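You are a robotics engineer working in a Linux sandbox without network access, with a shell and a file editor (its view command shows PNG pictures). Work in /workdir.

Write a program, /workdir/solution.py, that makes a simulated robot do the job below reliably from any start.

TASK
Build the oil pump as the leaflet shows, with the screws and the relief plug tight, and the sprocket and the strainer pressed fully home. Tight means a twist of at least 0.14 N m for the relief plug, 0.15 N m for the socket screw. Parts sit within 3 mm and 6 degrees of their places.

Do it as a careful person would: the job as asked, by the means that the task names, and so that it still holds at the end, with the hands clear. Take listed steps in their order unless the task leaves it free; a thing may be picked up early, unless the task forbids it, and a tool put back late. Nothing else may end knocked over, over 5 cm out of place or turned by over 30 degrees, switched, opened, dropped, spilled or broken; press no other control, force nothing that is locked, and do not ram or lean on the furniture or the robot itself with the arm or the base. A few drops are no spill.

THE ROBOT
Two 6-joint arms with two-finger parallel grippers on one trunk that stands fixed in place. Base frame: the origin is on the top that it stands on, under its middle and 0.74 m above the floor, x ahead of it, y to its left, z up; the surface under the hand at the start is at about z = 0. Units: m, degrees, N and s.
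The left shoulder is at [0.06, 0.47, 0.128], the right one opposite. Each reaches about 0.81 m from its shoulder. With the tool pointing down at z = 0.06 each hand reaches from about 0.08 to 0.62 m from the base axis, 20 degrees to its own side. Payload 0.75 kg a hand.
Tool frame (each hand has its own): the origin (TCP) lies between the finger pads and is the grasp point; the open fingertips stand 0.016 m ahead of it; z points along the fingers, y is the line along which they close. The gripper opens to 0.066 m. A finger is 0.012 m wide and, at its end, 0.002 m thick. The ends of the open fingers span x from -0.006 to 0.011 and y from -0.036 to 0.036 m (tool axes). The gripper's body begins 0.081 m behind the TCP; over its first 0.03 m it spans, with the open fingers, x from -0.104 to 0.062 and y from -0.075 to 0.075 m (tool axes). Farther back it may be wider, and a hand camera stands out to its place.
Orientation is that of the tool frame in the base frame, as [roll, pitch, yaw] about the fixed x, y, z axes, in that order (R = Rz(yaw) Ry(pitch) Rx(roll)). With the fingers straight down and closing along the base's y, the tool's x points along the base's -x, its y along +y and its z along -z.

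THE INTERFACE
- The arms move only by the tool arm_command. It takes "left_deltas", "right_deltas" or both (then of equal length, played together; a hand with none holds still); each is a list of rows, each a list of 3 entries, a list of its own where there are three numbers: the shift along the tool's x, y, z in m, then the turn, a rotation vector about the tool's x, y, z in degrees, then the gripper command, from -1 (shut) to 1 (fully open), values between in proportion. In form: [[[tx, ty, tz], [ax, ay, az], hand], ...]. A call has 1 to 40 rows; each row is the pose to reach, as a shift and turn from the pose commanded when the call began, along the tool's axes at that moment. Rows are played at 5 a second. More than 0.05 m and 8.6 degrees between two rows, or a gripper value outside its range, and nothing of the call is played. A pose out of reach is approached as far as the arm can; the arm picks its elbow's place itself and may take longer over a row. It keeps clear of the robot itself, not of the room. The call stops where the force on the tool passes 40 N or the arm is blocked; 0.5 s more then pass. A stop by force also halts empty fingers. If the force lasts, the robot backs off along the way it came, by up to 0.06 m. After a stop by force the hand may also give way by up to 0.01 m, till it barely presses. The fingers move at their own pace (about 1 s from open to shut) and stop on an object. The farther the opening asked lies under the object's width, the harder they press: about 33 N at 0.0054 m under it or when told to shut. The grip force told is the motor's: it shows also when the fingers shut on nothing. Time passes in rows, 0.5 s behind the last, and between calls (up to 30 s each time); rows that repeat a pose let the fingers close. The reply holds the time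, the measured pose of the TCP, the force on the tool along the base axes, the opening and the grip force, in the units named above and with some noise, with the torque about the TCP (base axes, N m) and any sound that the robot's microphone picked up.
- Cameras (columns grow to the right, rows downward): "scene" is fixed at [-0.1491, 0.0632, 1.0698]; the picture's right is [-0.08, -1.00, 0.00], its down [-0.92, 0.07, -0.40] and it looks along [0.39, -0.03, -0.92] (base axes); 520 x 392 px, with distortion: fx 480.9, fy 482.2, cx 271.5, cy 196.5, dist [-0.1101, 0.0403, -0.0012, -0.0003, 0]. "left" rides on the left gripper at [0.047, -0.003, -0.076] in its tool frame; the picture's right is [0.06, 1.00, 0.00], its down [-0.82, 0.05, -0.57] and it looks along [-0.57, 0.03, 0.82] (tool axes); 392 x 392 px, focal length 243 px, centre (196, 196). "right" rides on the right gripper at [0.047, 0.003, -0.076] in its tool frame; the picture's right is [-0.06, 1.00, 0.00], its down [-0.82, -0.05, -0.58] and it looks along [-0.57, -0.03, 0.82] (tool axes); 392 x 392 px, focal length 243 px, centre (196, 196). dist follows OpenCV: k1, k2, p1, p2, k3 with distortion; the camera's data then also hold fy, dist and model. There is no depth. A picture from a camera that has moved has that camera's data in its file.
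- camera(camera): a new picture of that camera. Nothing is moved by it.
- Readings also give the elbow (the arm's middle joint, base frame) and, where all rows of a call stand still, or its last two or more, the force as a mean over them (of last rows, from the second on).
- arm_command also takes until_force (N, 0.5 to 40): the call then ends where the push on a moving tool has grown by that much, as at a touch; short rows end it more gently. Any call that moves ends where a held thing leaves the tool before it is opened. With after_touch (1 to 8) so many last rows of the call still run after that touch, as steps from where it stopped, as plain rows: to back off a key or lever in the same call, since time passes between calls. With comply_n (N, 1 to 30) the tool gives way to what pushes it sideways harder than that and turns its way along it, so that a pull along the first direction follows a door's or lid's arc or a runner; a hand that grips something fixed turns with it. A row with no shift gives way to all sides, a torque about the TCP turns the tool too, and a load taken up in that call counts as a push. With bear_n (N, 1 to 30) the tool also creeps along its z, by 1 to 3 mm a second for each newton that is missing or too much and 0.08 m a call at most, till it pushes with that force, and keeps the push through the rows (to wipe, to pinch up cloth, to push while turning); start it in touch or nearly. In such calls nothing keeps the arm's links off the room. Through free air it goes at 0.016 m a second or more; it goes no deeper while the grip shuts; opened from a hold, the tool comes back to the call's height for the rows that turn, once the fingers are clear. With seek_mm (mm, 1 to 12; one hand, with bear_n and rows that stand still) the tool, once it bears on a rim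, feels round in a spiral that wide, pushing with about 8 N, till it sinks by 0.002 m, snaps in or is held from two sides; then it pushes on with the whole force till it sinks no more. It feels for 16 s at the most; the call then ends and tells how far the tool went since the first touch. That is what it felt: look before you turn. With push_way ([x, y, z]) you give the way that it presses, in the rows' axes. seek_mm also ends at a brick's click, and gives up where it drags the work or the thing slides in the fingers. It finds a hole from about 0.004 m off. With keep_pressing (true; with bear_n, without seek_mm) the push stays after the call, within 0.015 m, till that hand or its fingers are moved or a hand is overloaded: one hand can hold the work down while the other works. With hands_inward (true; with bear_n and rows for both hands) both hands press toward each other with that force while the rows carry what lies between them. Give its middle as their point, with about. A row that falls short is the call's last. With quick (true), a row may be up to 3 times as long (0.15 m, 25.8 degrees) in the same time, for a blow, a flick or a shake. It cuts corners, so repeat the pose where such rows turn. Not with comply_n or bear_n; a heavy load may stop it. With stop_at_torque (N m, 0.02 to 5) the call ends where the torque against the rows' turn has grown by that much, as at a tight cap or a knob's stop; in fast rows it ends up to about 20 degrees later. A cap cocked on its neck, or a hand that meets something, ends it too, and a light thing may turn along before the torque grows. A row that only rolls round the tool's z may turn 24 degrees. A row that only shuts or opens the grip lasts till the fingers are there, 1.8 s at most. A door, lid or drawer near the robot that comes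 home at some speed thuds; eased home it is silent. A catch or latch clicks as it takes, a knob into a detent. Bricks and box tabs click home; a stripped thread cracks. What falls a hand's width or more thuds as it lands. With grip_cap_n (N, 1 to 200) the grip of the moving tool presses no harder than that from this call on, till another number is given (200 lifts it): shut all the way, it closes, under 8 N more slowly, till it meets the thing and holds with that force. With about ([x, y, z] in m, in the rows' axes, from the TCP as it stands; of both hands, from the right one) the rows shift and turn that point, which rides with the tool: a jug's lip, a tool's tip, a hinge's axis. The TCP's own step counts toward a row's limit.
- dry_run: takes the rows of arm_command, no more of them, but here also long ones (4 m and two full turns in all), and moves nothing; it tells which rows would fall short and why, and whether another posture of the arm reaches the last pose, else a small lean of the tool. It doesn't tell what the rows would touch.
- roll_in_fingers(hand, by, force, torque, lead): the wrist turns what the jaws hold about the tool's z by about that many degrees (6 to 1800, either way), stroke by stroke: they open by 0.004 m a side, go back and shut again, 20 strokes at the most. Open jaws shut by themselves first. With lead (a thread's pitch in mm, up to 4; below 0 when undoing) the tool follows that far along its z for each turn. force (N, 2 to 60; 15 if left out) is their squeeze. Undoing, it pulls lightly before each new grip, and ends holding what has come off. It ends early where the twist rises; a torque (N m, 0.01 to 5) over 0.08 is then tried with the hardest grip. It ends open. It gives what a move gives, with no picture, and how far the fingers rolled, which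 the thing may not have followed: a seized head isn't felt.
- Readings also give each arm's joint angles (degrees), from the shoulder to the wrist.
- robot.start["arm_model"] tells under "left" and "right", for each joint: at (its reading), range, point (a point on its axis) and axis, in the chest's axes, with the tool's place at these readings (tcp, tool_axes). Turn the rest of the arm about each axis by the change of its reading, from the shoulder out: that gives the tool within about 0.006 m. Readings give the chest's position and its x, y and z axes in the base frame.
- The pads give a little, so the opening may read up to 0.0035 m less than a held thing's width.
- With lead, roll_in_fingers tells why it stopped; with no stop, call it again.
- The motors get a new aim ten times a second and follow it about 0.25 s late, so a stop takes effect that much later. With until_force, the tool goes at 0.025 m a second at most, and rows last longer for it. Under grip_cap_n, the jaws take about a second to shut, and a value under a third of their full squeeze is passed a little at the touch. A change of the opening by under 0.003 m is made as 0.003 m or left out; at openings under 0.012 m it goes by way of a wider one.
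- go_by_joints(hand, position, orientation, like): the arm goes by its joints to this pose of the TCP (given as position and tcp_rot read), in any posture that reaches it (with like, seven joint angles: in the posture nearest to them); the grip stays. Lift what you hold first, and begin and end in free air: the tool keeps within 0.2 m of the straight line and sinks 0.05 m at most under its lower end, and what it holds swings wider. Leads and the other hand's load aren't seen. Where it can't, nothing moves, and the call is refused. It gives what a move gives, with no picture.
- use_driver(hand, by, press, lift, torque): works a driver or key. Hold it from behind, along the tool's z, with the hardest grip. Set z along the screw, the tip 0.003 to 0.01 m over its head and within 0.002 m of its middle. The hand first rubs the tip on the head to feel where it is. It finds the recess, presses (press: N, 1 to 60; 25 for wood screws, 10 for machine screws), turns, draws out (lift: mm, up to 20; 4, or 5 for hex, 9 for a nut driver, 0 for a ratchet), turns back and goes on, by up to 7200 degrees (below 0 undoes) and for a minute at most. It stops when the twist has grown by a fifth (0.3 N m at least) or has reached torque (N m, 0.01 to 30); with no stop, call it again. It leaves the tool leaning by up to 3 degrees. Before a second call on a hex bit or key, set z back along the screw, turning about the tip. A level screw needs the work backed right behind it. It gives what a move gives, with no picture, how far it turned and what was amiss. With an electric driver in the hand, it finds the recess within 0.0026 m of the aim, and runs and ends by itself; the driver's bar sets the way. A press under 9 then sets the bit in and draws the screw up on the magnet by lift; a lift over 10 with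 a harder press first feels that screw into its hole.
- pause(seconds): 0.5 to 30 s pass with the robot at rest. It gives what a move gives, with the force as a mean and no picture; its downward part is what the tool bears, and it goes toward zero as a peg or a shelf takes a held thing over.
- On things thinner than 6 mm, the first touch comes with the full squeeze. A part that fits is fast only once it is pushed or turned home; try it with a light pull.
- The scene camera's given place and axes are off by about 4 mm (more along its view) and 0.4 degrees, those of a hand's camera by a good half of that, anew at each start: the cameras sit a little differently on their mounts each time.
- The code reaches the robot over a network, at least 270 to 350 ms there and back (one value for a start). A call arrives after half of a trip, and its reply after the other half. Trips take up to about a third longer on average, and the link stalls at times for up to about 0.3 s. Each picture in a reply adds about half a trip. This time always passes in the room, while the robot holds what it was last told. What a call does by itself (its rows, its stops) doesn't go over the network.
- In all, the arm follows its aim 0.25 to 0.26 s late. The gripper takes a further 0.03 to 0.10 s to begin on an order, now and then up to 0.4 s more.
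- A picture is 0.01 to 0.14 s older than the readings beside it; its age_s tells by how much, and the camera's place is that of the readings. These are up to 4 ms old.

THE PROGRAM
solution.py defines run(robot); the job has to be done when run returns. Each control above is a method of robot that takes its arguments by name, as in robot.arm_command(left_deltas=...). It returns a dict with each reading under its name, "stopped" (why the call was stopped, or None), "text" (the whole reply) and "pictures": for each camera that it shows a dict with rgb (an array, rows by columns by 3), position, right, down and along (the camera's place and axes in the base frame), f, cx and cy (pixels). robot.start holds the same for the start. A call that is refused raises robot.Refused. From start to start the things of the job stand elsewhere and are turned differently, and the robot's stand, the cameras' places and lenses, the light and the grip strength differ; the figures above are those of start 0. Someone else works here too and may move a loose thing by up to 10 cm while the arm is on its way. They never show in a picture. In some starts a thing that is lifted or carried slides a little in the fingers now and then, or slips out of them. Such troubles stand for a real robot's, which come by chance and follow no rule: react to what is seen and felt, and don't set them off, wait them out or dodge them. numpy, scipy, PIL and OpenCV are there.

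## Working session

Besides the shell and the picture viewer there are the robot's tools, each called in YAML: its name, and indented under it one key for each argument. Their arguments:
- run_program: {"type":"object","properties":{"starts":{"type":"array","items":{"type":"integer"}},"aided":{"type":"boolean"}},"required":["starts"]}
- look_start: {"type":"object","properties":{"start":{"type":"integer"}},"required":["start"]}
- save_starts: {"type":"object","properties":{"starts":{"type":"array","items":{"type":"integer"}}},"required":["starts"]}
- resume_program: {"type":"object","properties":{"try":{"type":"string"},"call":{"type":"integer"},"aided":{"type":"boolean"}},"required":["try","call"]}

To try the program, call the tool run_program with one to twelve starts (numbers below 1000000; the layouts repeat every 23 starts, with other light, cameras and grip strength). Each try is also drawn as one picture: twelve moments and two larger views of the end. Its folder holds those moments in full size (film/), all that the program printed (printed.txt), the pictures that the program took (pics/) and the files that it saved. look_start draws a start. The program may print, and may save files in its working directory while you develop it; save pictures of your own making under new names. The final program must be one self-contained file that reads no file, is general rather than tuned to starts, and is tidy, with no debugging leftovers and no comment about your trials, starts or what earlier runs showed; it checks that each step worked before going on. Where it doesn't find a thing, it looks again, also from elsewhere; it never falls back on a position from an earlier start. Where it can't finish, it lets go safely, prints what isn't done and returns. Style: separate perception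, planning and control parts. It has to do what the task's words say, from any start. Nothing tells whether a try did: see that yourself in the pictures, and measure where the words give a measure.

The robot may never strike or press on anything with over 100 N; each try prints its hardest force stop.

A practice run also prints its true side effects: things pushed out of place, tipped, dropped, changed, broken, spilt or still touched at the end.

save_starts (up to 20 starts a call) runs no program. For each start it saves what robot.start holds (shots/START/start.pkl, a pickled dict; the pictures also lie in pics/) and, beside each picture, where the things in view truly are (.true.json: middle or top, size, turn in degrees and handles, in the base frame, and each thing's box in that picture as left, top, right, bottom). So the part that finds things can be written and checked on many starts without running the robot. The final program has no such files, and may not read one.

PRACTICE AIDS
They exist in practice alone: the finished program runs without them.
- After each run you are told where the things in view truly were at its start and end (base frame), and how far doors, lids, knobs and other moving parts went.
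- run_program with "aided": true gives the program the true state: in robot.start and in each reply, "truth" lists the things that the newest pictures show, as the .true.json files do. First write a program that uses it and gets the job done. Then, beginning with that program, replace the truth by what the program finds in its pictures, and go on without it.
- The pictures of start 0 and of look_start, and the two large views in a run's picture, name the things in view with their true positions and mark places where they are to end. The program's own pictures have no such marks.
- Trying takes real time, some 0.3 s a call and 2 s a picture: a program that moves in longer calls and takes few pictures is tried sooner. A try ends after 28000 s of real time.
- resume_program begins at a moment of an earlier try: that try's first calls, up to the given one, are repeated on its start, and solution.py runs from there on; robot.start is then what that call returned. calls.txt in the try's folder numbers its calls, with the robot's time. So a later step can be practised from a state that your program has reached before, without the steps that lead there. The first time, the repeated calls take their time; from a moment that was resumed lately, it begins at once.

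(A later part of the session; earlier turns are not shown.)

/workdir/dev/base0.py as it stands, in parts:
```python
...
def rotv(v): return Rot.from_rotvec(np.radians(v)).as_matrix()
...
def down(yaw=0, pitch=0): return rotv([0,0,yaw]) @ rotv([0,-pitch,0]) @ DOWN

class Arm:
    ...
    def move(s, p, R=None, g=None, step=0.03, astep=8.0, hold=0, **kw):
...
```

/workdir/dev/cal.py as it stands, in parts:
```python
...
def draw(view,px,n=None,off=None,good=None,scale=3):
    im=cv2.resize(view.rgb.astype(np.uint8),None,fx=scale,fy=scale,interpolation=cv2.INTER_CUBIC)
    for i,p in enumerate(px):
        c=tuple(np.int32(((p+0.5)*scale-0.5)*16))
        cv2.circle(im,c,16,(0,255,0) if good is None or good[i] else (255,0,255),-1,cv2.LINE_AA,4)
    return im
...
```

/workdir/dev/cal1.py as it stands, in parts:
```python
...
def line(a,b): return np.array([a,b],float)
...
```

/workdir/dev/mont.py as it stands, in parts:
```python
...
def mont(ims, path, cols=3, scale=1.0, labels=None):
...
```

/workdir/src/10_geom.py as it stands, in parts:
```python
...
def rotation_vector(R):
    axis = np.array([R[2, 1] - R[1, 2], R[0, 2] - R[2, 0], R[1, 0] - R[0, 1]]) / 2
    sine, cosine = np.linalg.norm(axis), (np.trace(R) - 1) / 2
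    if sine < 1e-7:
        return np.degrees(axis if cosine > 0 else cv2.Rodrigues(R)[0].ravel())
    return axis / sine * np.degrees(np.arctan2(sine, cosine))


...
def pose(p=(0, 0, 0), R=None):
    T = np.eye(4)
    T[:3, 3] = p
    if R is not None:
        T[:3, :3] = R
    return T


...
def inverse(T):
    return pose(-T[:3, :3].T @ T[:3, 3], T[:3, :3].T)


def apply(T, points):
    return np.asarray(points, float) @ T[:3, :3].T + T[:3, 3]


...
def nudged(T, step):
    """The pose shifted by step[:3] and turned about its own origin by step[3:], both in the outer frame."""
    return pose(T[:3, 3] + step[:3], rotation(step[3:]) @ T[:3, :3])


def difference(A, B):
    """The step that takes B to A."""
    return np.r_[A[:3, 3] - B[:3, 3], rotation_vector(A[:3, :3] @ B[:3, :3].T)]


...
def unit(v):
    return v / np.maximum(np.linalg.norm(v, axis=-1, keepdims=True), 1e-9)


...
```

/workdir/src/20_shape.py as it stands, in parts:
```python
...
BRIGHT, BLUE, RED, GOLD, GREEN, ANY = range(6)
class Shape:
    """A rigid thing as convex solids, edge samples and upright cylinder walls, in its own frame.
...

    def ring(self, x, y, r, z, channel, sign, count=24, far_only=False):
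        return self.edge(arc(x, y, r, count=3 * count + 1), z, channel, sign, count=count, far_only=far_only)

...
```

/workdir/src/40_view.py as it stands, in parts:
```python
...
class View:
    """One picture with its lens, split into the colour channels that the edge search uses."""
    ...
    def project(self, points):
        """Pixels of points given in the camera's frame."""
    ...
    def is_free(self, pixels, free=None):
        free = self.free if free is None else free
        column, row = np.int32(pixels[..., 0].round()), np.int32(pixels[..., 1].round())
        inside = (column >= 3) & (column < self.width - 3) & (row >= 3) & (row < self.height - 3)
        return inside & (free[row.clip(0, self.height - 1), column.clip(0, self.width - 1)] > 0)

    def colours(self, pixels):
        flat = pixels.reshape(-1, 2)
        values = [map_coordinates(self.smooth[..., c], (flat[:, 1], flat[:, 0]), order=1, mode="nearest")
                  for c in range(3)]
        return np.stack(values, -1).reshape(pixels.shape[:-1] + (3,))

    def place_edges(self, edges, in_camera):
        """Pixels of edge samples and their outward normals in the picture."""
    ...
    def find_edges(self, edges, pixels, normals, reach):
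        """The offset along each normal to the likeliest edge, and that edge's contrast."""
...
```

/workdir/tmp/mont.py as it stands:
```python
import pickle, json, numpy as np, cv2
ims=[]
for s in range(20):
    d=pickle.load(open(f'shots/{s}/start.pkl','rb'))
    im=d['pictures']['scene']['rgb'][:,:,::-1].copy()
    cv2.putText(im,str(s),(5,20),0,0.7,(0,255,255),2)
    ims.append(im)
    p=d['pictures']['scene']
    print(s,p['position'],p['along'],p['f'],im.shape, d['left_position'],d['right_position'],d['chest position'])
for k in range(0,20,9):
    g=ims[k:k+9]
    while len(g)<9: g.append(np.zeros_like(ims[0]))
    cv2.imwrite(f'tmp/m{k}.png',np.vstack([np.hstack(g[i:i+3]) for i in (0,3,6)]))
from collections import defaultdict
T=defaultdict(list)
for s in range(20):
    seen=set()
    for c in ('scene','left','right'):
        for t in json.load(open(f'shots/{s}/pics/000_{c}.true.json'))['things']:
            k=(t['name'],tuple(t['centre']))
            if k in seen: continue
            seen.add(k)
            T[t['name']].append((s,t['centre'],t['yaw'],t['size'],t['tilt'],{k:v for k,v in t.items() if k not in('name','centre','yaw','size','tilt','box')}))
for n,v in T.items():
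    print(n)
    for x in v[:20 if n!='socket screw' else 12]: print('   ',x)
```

View /workdir/tmp/a.png

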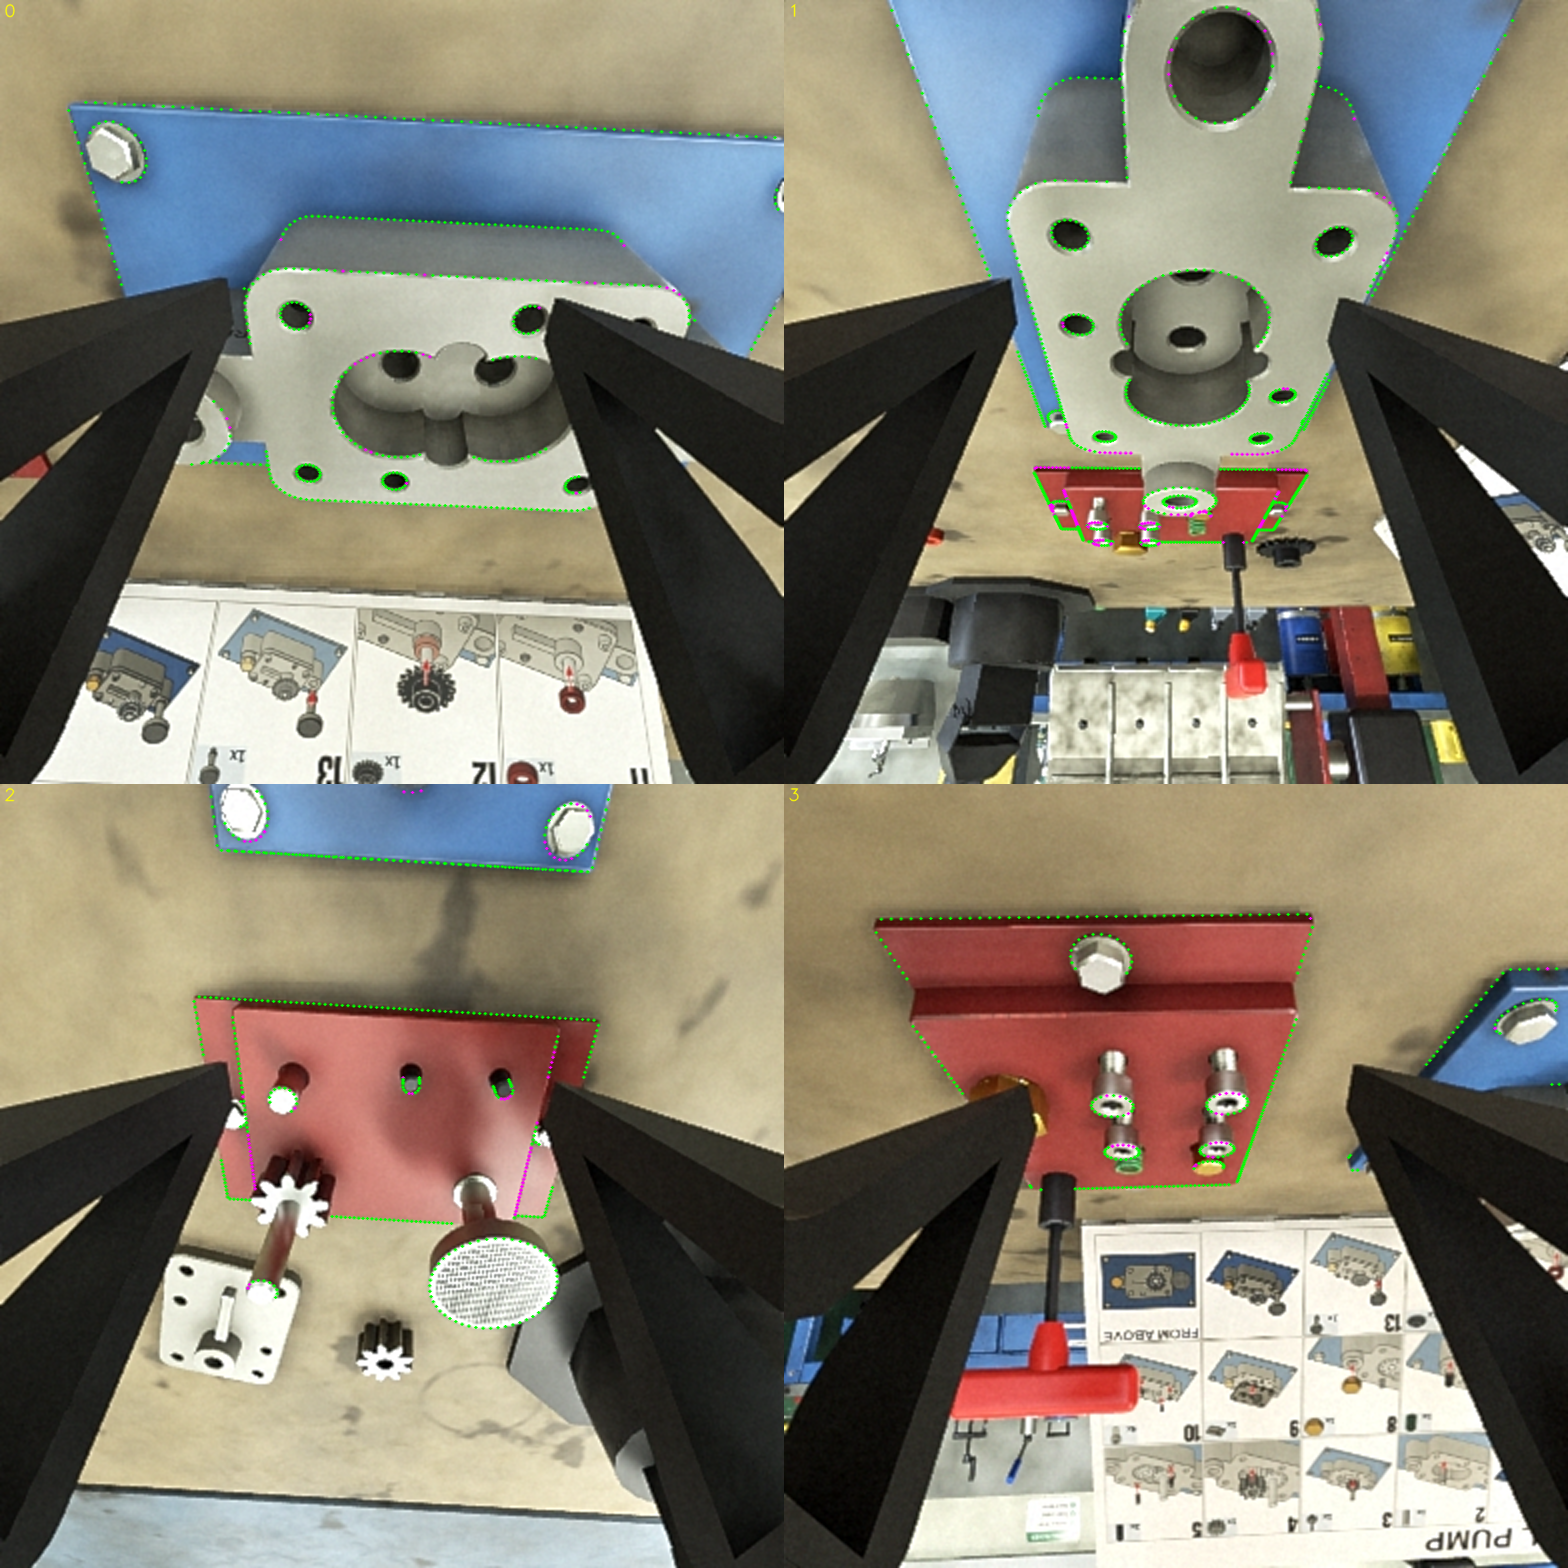

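```bash
cd /workdir
cat > tmp/t.py <<'E'
exec(open('dev/cal.py').read()); exec(open('dev/cal1.py').read().split("if __name__")[0].split("\n",1)[1])
from scipy.spatial.transform import Rotation as Rot
P=pickle.load(open('runs/006_start10/pics.pkl','rb'))
ims=[]
for i,ax in ((0,0),(9,0),(7,1),(4,1)):
    r,c=P[i]; v=View(c['pictures']['left'])
    T=pose(np.array(r['right_position'])*1000,Rot.from_euler('xyz',r['right_tcp_rot'],degrees=True).as_matrix())
    a,z=np.meshgrid(np.arange(-130,130,0.6),np.arange(-230,50,0.6))
    pts=np.zeros(a.shape+(3,)); pts[...,ax]=a; pts[...,2]=z
    px=v.project(apply(inverse(v.told_pose)@T,pts))
    im=np.clip(255*(v.colours(px)/255)**0.55,0,255).astype(np.uint8).copy()
    for g in range(-120,130,20): cv2.line(im,(int((g+130)/.6),0),(int((g+130)/.6),500),(255,255,0) if g else (255,0,0),1)
    for g in range(-220,50,20): cv2.line(im,(0,int((g+230)/.6)),(500,int((g+230)/.6)),(255,255,0) if g else (255,0,0),1)
    ims.append(im)
mont(ims,'tmp/a.png',4)
E
python3 tmp/t.py
```

```text
(no output)
```

View /workdir/tmp/a.png

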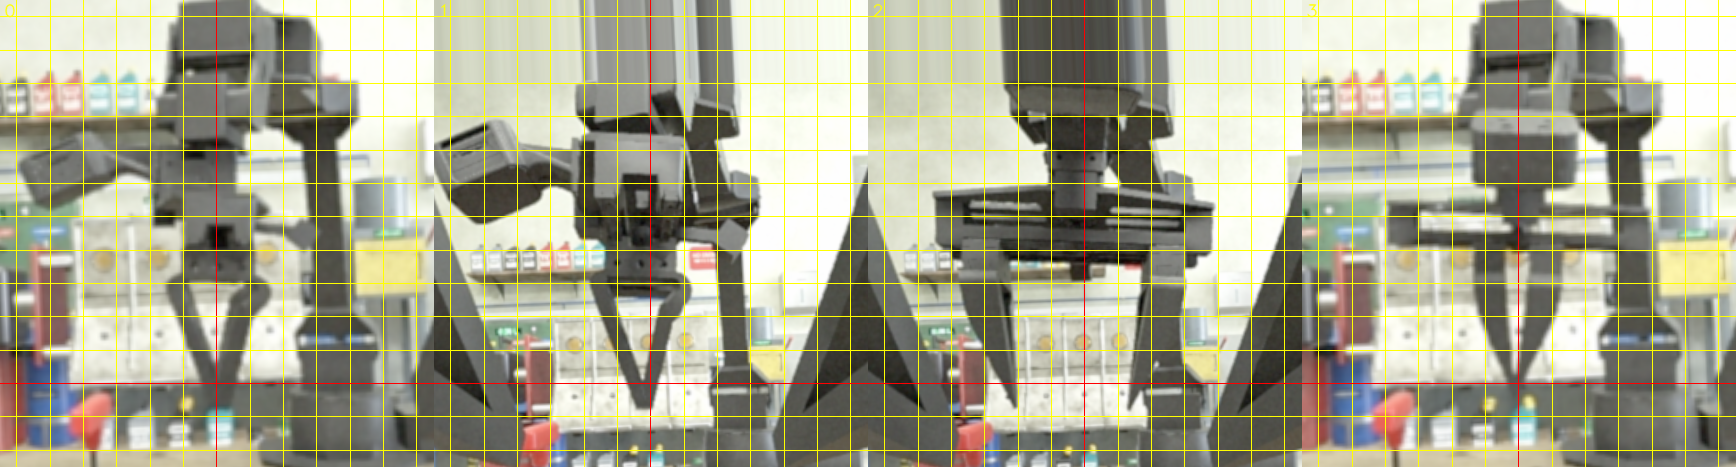

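```bash
cd /workdir
cat > dev/exp5.py <<'E'
def run(robot):
    rng=np.random.default_rng(int(abs(robot.start['left_position'][0])*1e4))
    tr={t['name']:np.array(t['centre']) for t in robot.start['truth']}
    sh=tr['hex key']-[0.307,-0.178,0.07]
    L, R = Arm(robot,'left'), Arm(robot,'right')
    log=[]
    def snap(arm,name,r):
        c = robot.camera(camera=arm.side)
        log.append((name, arm.side, {k:v for k,v in r.items() if k not in('text','truth')}, c['pictures'][arm.side], arm.cp.copy(), arm.cR.copy()))
    R.move([0.2,-0.35,0.27], down())
    L.move([0.2,0.3,0.27], down())
    for arm,y in ((L,0.3),(R,-0.3)):
        arm.move([0.15,y,0.2],down(0,-20))
        for g in (1,0.4,-0.2,-0.65,-1):
            snap(arm,'finger',arm.move(arm.cp,g=g,hold=8))
        arm.move([0.2,y,0.25],down(),g=1)
    B=np.array([0.255,0.095,0])+sh
    for arm,specs in ((L,[(B+[0,0.2,0.15],-90,0),(B+[0,0.2,0.14],-30,10),(B+[-0.03,0.21,0.14],-60,0),(B+[0,0.02,0.13],-60,0),(B+[0,0.02,0.1],-60,0),(B+[0,0.02,0.1],0,0),(B+[0,-0.04,0.1],-90,0),(B+[0,-0.04,0.1],-120,0),(B+[-0.03,0.04,0.1],-60,20)]),
                      (R,[(B+[-0.03,-0.22,0.17],0,20),(B+[-0.04,-0.22,0.1],0,20),(B+[-0.04,-0.22,0.17],45,0),(B+[0,-0.08,0.15],68,0),(B+[0,-0.08,0.11],68,0),(B+[0,-0.08,0.11],68,20),(B+[0,0.02,0.13],70,25),(B+[0.03,0.045,0.1],70,30)])):
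        for p,yaw,pitch in specs:
            snap(arm,'a',arm.move(p,down(yaw,pitch),hold=3))
            d=rng.normal(size=3); d*=0.012/np.linalg.norm(d); d[2]=abs(d[2])
            arm.move(p+d,rotv(rng.normal(size=3)*2)@down(yaw,pitch))
            snap(arm,'b',arm.move(p,down(yaw,pitch),hold=3))
        arm.move(arm.cp+[-0.03,0,0.07])
        arm.move([0.2,0.35 if arm is L else -0.35,0.27], down())
    pickle.dump((sh,robot.start['arm_model'],log),open('log.pkl','wb'))
E
cat dev/base0.py dev/exp5.py > solution.py
```

```text
(no output)
```

run_program:
  starts: [3,5,7]
  aided: true

```text
start 3: the program ran to its end; ended at 167 s after 115 calls; force stops 0; side effects: none; picture: runs/008_start3/film.png
truly, at the start (base frame, m): drive gear middle [0.25, 0.349, 0.05], turned -90.0 degrees; relief piston middle [0.225, -0.104, 0.015], turned -90.0 degrees; relief spring middle [0.225, -0.14, 0.015], turned -90.0 degrees; pump cover middle [0.338, 0.475, 0.014], turned -105.0 degrees; shaft seal middle [0.082, -0.259, 0.005], turned -81.0 degrees; relief plug middle [0.175, -0.178, 0.019], turned -90.0 degrees; chain sprocket middle [0.243, -0.317, 0.009], turned -93.0 degrees; oil strainer middle [0.16, 0.35, 0.044], turned -90.0 degrees; socket screw middle [0.157, -0.14, 0.018], turned -90.0 degrees; socket screw middle [0.157, -0.104, 0.018], turned -90.0 degrees; socket screw middle [0.191, -0.14, 0.018], turned -90.0 degrees; socket screw middle [0.191, -0.104, 0.018], turned -90.0 degrees; leaflet middle [0.405, 0.022, 0.133], turned -88.0 degrees; hex key middle [0.257, -0.178, 0.07], turned -90.0 degrees
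truly, at the end (base frame, m): idler pin middle [0.25, 0.295, 0.023], turned -90.0 degrees; drive gear middle [0.25, 0.349, 0.05], turned -90.0 degrees; idler gear middle [0.219, 0.475, 0.012], turned -54.0 degrees; relief piston middle [0.225, -0.104, 0.015], turned -90.0 degrees; relief spring middle [0.225, -0.14, 0.015], turned -90.0 degrees; pump cover middle [0.338, 0.475, 0.014], turned -105.0 degrees; shaft seal middle [0.082, -0.259, 0.005], turned -81.0 degrees; relief plug middle [0.175, -0.178, 0.019], turned -90.0 degrees; chain sprocket middle [0.243, -0.317, 0.009], turned -93.0 degrees; oil strainer middle [0.16, 0.35, 0.044], turned -90.0 degrees; socket screw middle [0.157, -0.14, 0.018], turned -90.0 degrees; socket screw middle [0.157, -0.104, 0.018], turned -90.0 degrees; socket screw middle [0.191, -0.14, 0.018], turned -90.0 degrees; socket screw middle [0.191, -0.104, 0.018], turned -90.0 degrees; hex key middle [0.257, -0.178, 0.07], turned -90.0 degrees; leaflet middle [0.405, 0.022, 0.133], turned -88.0 degrees

start 5: the program ran to its end; ended at 164 s after 115 calls; force stops 0; side effects: none; picture: runs/008_start5/film.png
truly, at the start (base frame, m): idler pin middle [0.25, 0.245, 0.023], turned -90.0 degrees; drive gear middle [0.25, 0.299, 0.05], turned -90.0 degrees; idler gear middle [0.06, 0.337, 0.012], turned -66.0 degrees; relief piston middle [0.225, -0.154, 0.015], turned -90.0 degrees; relief spring middle [0.225, -0.19, 0.015], turned -90.0 degrees; pump cover middle [0.333, 0.437, 0.014], turned -97.0 degrees; shaft seal middle [0.008, -0.17, 0.005], turned -128.0 degrees; relief plug middle [0.175, -0.228, 0.019], turned -90.0 degrees; chain sprocket middle [0.251, -0.352, 0.009], turned -124.0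 degrees; oil strainer middle [0.16, 0.3, 0.044], turned -90.0 degrees; socket screw middle [0.157, -0.19, 0.018], turned -90.0 degrees; socket screw middle [0.157, -0.154, 0.018], turned -90.0 degrees; socket screw middle [0.191, -0.19, 0.018], turned -90.0 degrees; socket screw middle [0.191, -0.154, 0.018], turned -90.0 degrees; hex key middle [0.257, -0.228, 0.07], turned -90.0 degrees; leaflet middle [0.437, 0.118, 0.133], turned -82.0 degrees
truly, at the end (base frame, m): idler pin middle [0.25, 0.245, 0.023], turned -90.0 degrees; drive gear middle [0.25, 0.299, 0.05], turned -90.0 degrees; idler gear middle [0.06, 0.337, 0.012], turned -66.0 degrees; relief piston middle [0.225, -0.154, 0.015], turned -90.0 degrees; relief spring middle [0.225, -0.19, 0.015], turned -90.0 degrees; pump cover middle [0.333, 0.437, 0.014], turned -97.0 degrees; shaft seal middle [0.008, -0.17, 0.005], turned -128.0 degrees; relief plug middle [0.175, -0.228, 0.019], turned -90.0 degrees; chain sprocket middle [0.251, -0.352, 0.009], turned -124.0 degrees; oil strainer middle [0.16, 0.3, 0.044], turned -90.0 degrees; socket screw middle [0.157, -0.19, 0.018], turned -90.0 degrees; socket screw middle [0.157, -0.154, 0.018], turned -90.0 degrees; socket screw middle [0.191, -0.19, 0.018], turned -90.0 degrees; socket screw middle [0.191, -0.154, 0.018], turned -90.0 degrees; hex key middle [0.257, -0.228, 0.07], turned -90.0 degrees; leaflet middle [0.437, 0.118, 0.133], turned -82.0 degrees

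start 7: the program ran to its end; ended at 165 s after 115 calls; force stops 0; side effects: none; picture: runs/008_start7/film.png
truly, at the start (base frame, m): idler pin middle [0.3, 0.295, 0.023], turned -90.0 degrees; drive gear middle [0.3, 0.349, 0.05], turned -90.0 degrees; idler gear middle [0.08, 0.327, 0.012], turned -55.0 degrees; relief piston middle [0.275, -0.104, 0.015], turned -90.0 degrees; relief spring middle [0.275, -0.14, 0.015], turned -90.0 degrees; shaft seal middle [0.097, -0.188, 0.005], turned -55.0 degrees; relief plug middle [0.225, -0.178, 0.019], turned -90.0 degrees; chain sprocket middle [0.167, -0.314, 0.009], turned -101.0 degrees; oil strainer middle [0.21, 0.35, 0.044], turned -90.0 degrees; socket screw middle [0.207, -0.14, 0.018], turned -90.0 degrees; socket screw middle [0.207, -0.104, 0.018], turned -90.0 degrees; socket screw middle [0.241, -0.14, 0.018], turned -90.0 degrees; socket screw middle [0.241, -0.104, 0.018], turned -90.0 degrees; hex key middle [0.307, -0.178, 0.07], turned -90.0 degrees; leaflet middle [0.527, 0.108, 0.133], turned -82.0 degrees
truly, at the end (base frame, m): idler pin middle [0.3, 0.295, 0.023], turned -90.0 degrees; drive gear middle [0.3, 0.349, 0.05], turned -90.0 degrees; idler gear middle [0.08, 0.327, 0.012], turned -55.0 degrees; relief piston middle [0.275, -0.104, 0.015], turned -90.0 degrees; relief spring middle [0.275, -0.14, 0.015], turned -90.0 degrees; pump cover middle [0.302, 0.455, 0.014], turned -98.0 degrees; shaft seal middle [0.097, -0.188, 0.005], turned -55.0 degrees; relief plug middle [0.225, -0.178, 0.019], turned -90.0 degrees; chain sprocket middle [0.167, -0.314, 0.009], turned -101.0 degrees; oil strainer middle [0.21, 0.35, 0.044], turned -90.0 degrees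; socket screw middle [0.207, -0.14, 0.018], turned -90.0 degrees; socket screw middle [0.207, -0.104, 0.018], turned -90.0 degrees; socket screw middle [0.241, -0.14, 0.018], turned -90.0 degrees; socket screw middle [0.241, -0.104, 0.018], turned -90.0 degrees; hex key middle [0.307, -0.178, 0.07], turned -90.0 degrees; leaflet middle [0.527, 0.108, 0.133], turned -82.0 degrees
```

```bash
cd /workdir; cat > tmp/t.py <<'E'
exec(open('dev/cal.py').read())
sh,am,log=pickle.load(open('runs/008_start7/log.pkl','rb'))
mont([l[3]['rgb'][100:] for l in log[:5]]+[log[5][3]['rgb'][100:]],'tmp/a.png',3,1.5)
print([l[2][l[1]+'_opening'] for l in log[:10]])
from scipy.spatial.transform import Rotation as Rot
for s in (0,3,7,11):
  st=pickle.load(open(f'shots/{s}/start.pkl','rb'))
  for side in ('left','right'):
    T=pose(np.array(st[side+'_position'])*1000,Rot.from_euler('xyz',st[side+'_tcp_rot'],degrees=True).as_matrix()); v=View(st['pictures'][side]); C=inverse(T)@v.told_pose
    print(s,side,C[:3,3],rotation_vector(C[:3,:3]),v.focal[0],v.centre)
E
python3 tmp/t.py
```

```text
[0.0659, 0.0459, 0.0259, 0.0119, 0.0, 0.0659, 0.0459, 0.0259, 0.0119, 0.0]
0 left [ 46.25  -1.98 -75.83] [-28.09 -26.44  83.71] 242.7 [195.5 195.5]
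0 right [ 46.11   2.17 -75.37] [-26.95 -28.57  90.28] 242.7 [195.5 195.5]
3 left [ 45.71  -2.55 -75.53] [-28.14 -26.42  83.7 ] 242.7 [195.5 195.5]
3 right [ 46.56   1.55 -75.51] [-26.91 -28.58  90.26] 242.7 [195.5 195.5]
7 left [ 46.34  -2.89 -75.84] [-28.08 -26.48  83.62] 242.7 [195.5 195.5]
7 right [ 47.22   1.69 -75.29] [-26.92 -28.5   90.24] 242.7 [195.5 195.5]
11 left [ 47.46  -3.44 -75.56] [-28.12 -26.49  83.58] 242.7 [195.5 195.5]
11 right [ 47.62   3.61 -75.24] [-26.93 -28.53  90.19] 242.7 [195.5 195.5]
```

View /workdir/tmp/a.png

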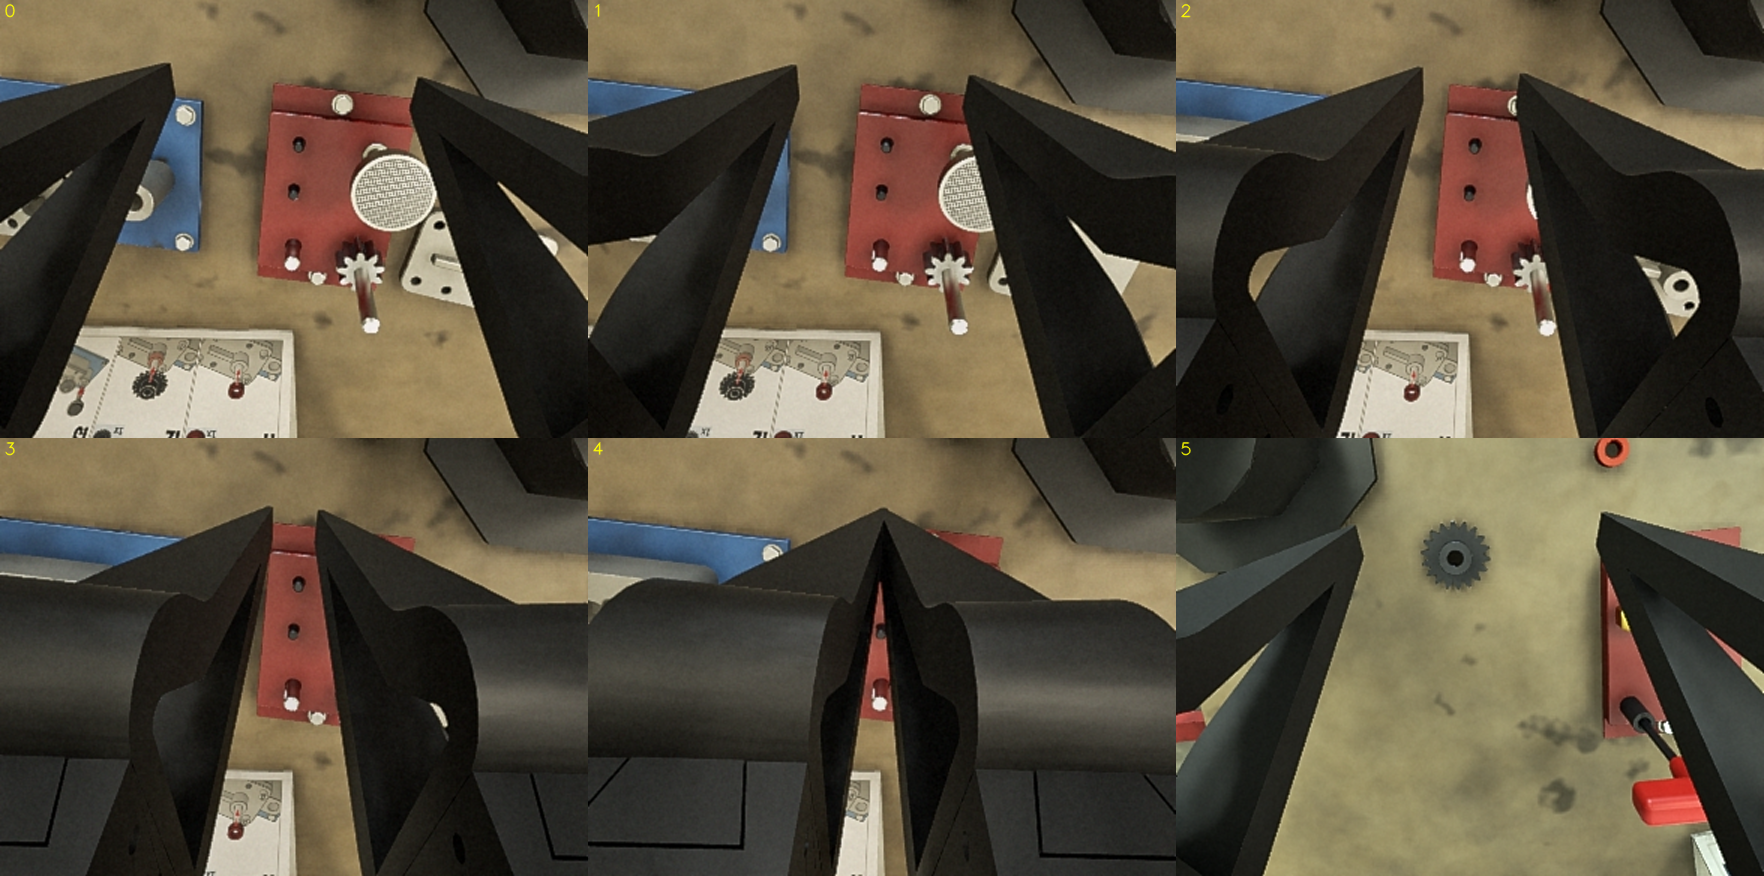

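```bash
cd /workdir; python3 - <<'E'
s=open('src/20_shape.py').read()
s=s.replace('''    def ring(self''','''    def line(self, a, b, outward, channel, sign, count):
        """Samples a straight edge that runs in any direction."""
        a, b = np.asarray(a, float), np.asarray(b, float)
        points = a + (np.arange(count)[:, None] + 0.5) / count * (b - a)
        rest = np.tile([*unit(b - a), *outward, channel, sign, 0], (count, 1))
        self.samples = np.vstack([self.samples, np.c_[points, rest]])
        return self

    def ring(self''',1)
open('src/20_shape.py','w').write(s)
E
cat > dev/cal2.py <<'E'
exec(open('dev/cal.py').read())
from scipy.spatial.transform import Rotation as Rot
def tool(r,side): return pose(np.array(r[side+'_position'])*1000,Rot.from_euler('xyz',r[side+'_tcp_rot'],degrees=True).as_matrix())
groups=[]
for s in (3,5,7):
    sh,am,log=pickle.load(open(f'runs/008_start{s}/log.pkl','rb'))
    for side in ('left','right'):
        L=[l for l in log if l[1]==side]; L=L[:3]+L[5:11:2]
        vs=[(View(l[3]),l[2][side+'_opening']*1000) for l in L]
        C=inverse(tool(L[0][2],side))@vs[0][0].told_pose; groups.append([f'{s}{side[0]}',vs,C,C.copy()])
for s in range(20):
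    st=pickle.load(open(f'shots/{s}/start.pkl','rb'))
    for side in ('left','right'):
        v=View(st['pictures'][side]); C=inverse(tool(st,side))@v.told_pose; groups.append([f'S{s}{side[0]}',[(v,st[side+'_opening']*1000)],C,C.copy()])
D=dict(ax=3.5,ay=1.5,ax2=17,ay2=16,bx=-3.5,by=0.0,bx2=-22,by2=2.5,tz=16,ty=0,ty2=0)
def build(D,w):
    d=type('D',(),D); f=Shape()
    for s in (1,-1):
        h=w/2
        f.line((d.ax,s*(h+d.ay),14),(d.ax2,s*(h+d.ay2),-18),(1,0,0.3),BRIGHT,-1,40)
        f.line((d.bx,s*(h+d.by),14),(d.bx2,s*(h+d.by2),-35),(0,-s,0),BRIGHT,-1,50)
        f.line((2.2,s*(h+d.ty),d.tz),(-2.2,s*(h+d.ty2),d.tz),(0,-s,0),BRIGHT,-1,8)
    return f.samples
def step(free,reach):
    n=len(free); N=n+6*len(groups); H=np.eye(N)*1e-4; H[:n,:n]+=np.eye(n)*0.01; g=np.zeros(N); meds=[]
    for i,G in enumerate(groups):
        cam=G[2]; ci=inverse(cam); sl=slice(n+6*i,n+6*i+6); m=[]
        for v,wd in G[1]:
            e=build(D,wd); px,nr=v.place_edges(e,ci); k=v.is_free(px); e,px,nr=e[k],px[k],nr[k]
            off,c=v.find_edges(e,px,nr,reach); w=(c>12)*np.minimum(c/40,1)/(1+(off/(0.3*reach))**2)
            J=np.zeros((len(e),N))
            for j,key in enumerate(free):
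                D2=dict(D); D2[key]+=0.02; J[:,j]=((v.project(apply(ci,build(D2,wd)[k,:3]))-px)*nr).sum(1)/0.02
            for j in range(6):
                s=np.zeros(6); s[j]=0.01; J[:,n+6*i+j]=((v.project(apply(inverse(nudged(cam,s)),e[:,:3]))-px)*nr).sum(1)/0.01
            H+=J.T@(J*w[:,None]); g+=J.T@(w*off); m+=list(np.abs(off[c>12]))
        W=np.diag(1/np.array([1.5]*3+[0.25]*3)**2)*0.5; H[sl,sl]+=W; g[sl]+=W@difference(G[3],cam); meds.append(np.median(m))
    x=np.linalg.solve(H,g)
    for k,d in zip(free,x): D[k]+=d
    for i,G in enumerate(groups): G[2]=nudged(G[2],x[n+6*i:n+6*i+6])
    return np.array(meds)
for r in (16,12,9,7,5,4,3,2,2,1.5): m=step([k for k in D],r)
print({k:round(v,2) for k,v in D.items()}); print(m)
for side in 'lr':
    E=np.array([difference(G[2],G[3]) for G in groups[6:] if G[0][-1]==side]); A=np.array([np.r_[G[2][:3,3],rotation_vector(G[2][:3,:3])] for G in groups[6:] if G[0][-1]==side])
    print(side,'true-told',E.mean(0),E.std(0),'true',A.mean(0),A.std(0))
for G in groups[:6]:
    G2=[g for g in groups if g[0]=='S'+G[0]][0]; print(G[0],difference(G[2],G[3]),difference(G[2],G2[2]),difference(G[3],G2[3]))
pickle.dump({G[0]:G[2] for G in groups},open('tmp/cal2.pkl','wb'))
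ims=[]
for G,k in ((groups[0],0),(groups[1],2),(groups[10],0)):
    v,w=G[1][k]; e=build(D,w); px,nr=v.place_edges(e,inverse(G[2])); ims.append(draw(v,px,scale=1.5)[150:])
mont(ims,'tmp/a.png',3)
E
time python3 dev/cal2.py
```

```text
{'ax': np.float64(7.73), 'ay': np.float64(3.44), 'ax2': np.float64(14.31), 'ay2': np.float64(16.93), 'bx': np.float64(-3.13), 'by': np.float64(0.26), 'bx2': np.float64(-20.89), 'by2': np.float64(5.19), 'tz': np.float64(16.23), 'ty': np.float64(0.08), 'ty2': np.float64(0.08)}
[0.07 0.08 0.07 0.1  0.08 0.06 0.07 0.05 0.06 0.05 0.08 0.08 0.08 0.06 0.08 0.05 0.05 0.05 0.07 0.04 0.07 0.06 0.04 0.06 0.08 0.07 0.07 0.07 0.05 0.05 0.06 0.06 0.08
 0.06 0.09 0.05 0.04 0.05 0.08 0.07 0.07 0.06 0.06 0.05 0.09 0.07]
l true-told [-0.32 -0.    0.33 -0.09  0.   -0.15] [1.48 1.18 2.23 0.1  0.11 0.13] true [ 46.52  -2.9  -75.39 -28.19 -26.35  83.51] [1.28 1.02 2.3  0.1  0.14 0.12]
r true-told [ 0.02  0.4  -0.11  0.1  -0.01  0.13] [1.92 1.8  2.55 0.13 0.13 0.18] true [ 47.09   3.07 -75.52 -26.8  -28.67  90.29] [1.73 1.6  2.61 0.15 0.13 0.14]
3l [ 0.91 -2.4  -4.12 -0.19  0.1  -0.13] [-0.   -0.13 -0.07 -0.04 -0.02 -0.06] [ 0.26 -0.01 -0.49  0.05 -0.05 -0.09]
3r [ 2.47  1.03 -5.18  0.23 -0.07  0.01] [-0.13  0.08 -0.04  0.03  0.07  0.03] [-0.46  0.08  0.46 -0.02  0.09 -0.03]
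5l [-3.03 -1.4   2.64 -0.03  0.07 -0.16] [-0.02 -0.04  0.04 -0.03  0.01 -0.01] [-0.18 -0.21  0.37 -0.01  0.05  0.01]
5r [ 1.2   1.55 -0.84  0.26  0.15  0.06] [-0.05  0.1  -0.06  0.05  0.05  0.04] [ 0.07 -0.3  -0.03 -0.02  0.02  0.05]
7l [ 1.27 -0.16  1.54 -0.   -0.11 -0.04] [-0.05 -0.04 -0.17 -0.05  0.09  0.01] [-0.28  0.1  -0.18 -0.05  0.06 -0.  ]
7r [ 3.03 -0.58  1.61  0.39  0.1  -0.04] [-0.05  0.08  0.03  0.05  0.03  0.03] [-0.37  0.24  0.02  0.07  0.01  0.02]
real	0m5.306s
user	0m8.521s
sys	0m0.766s
```

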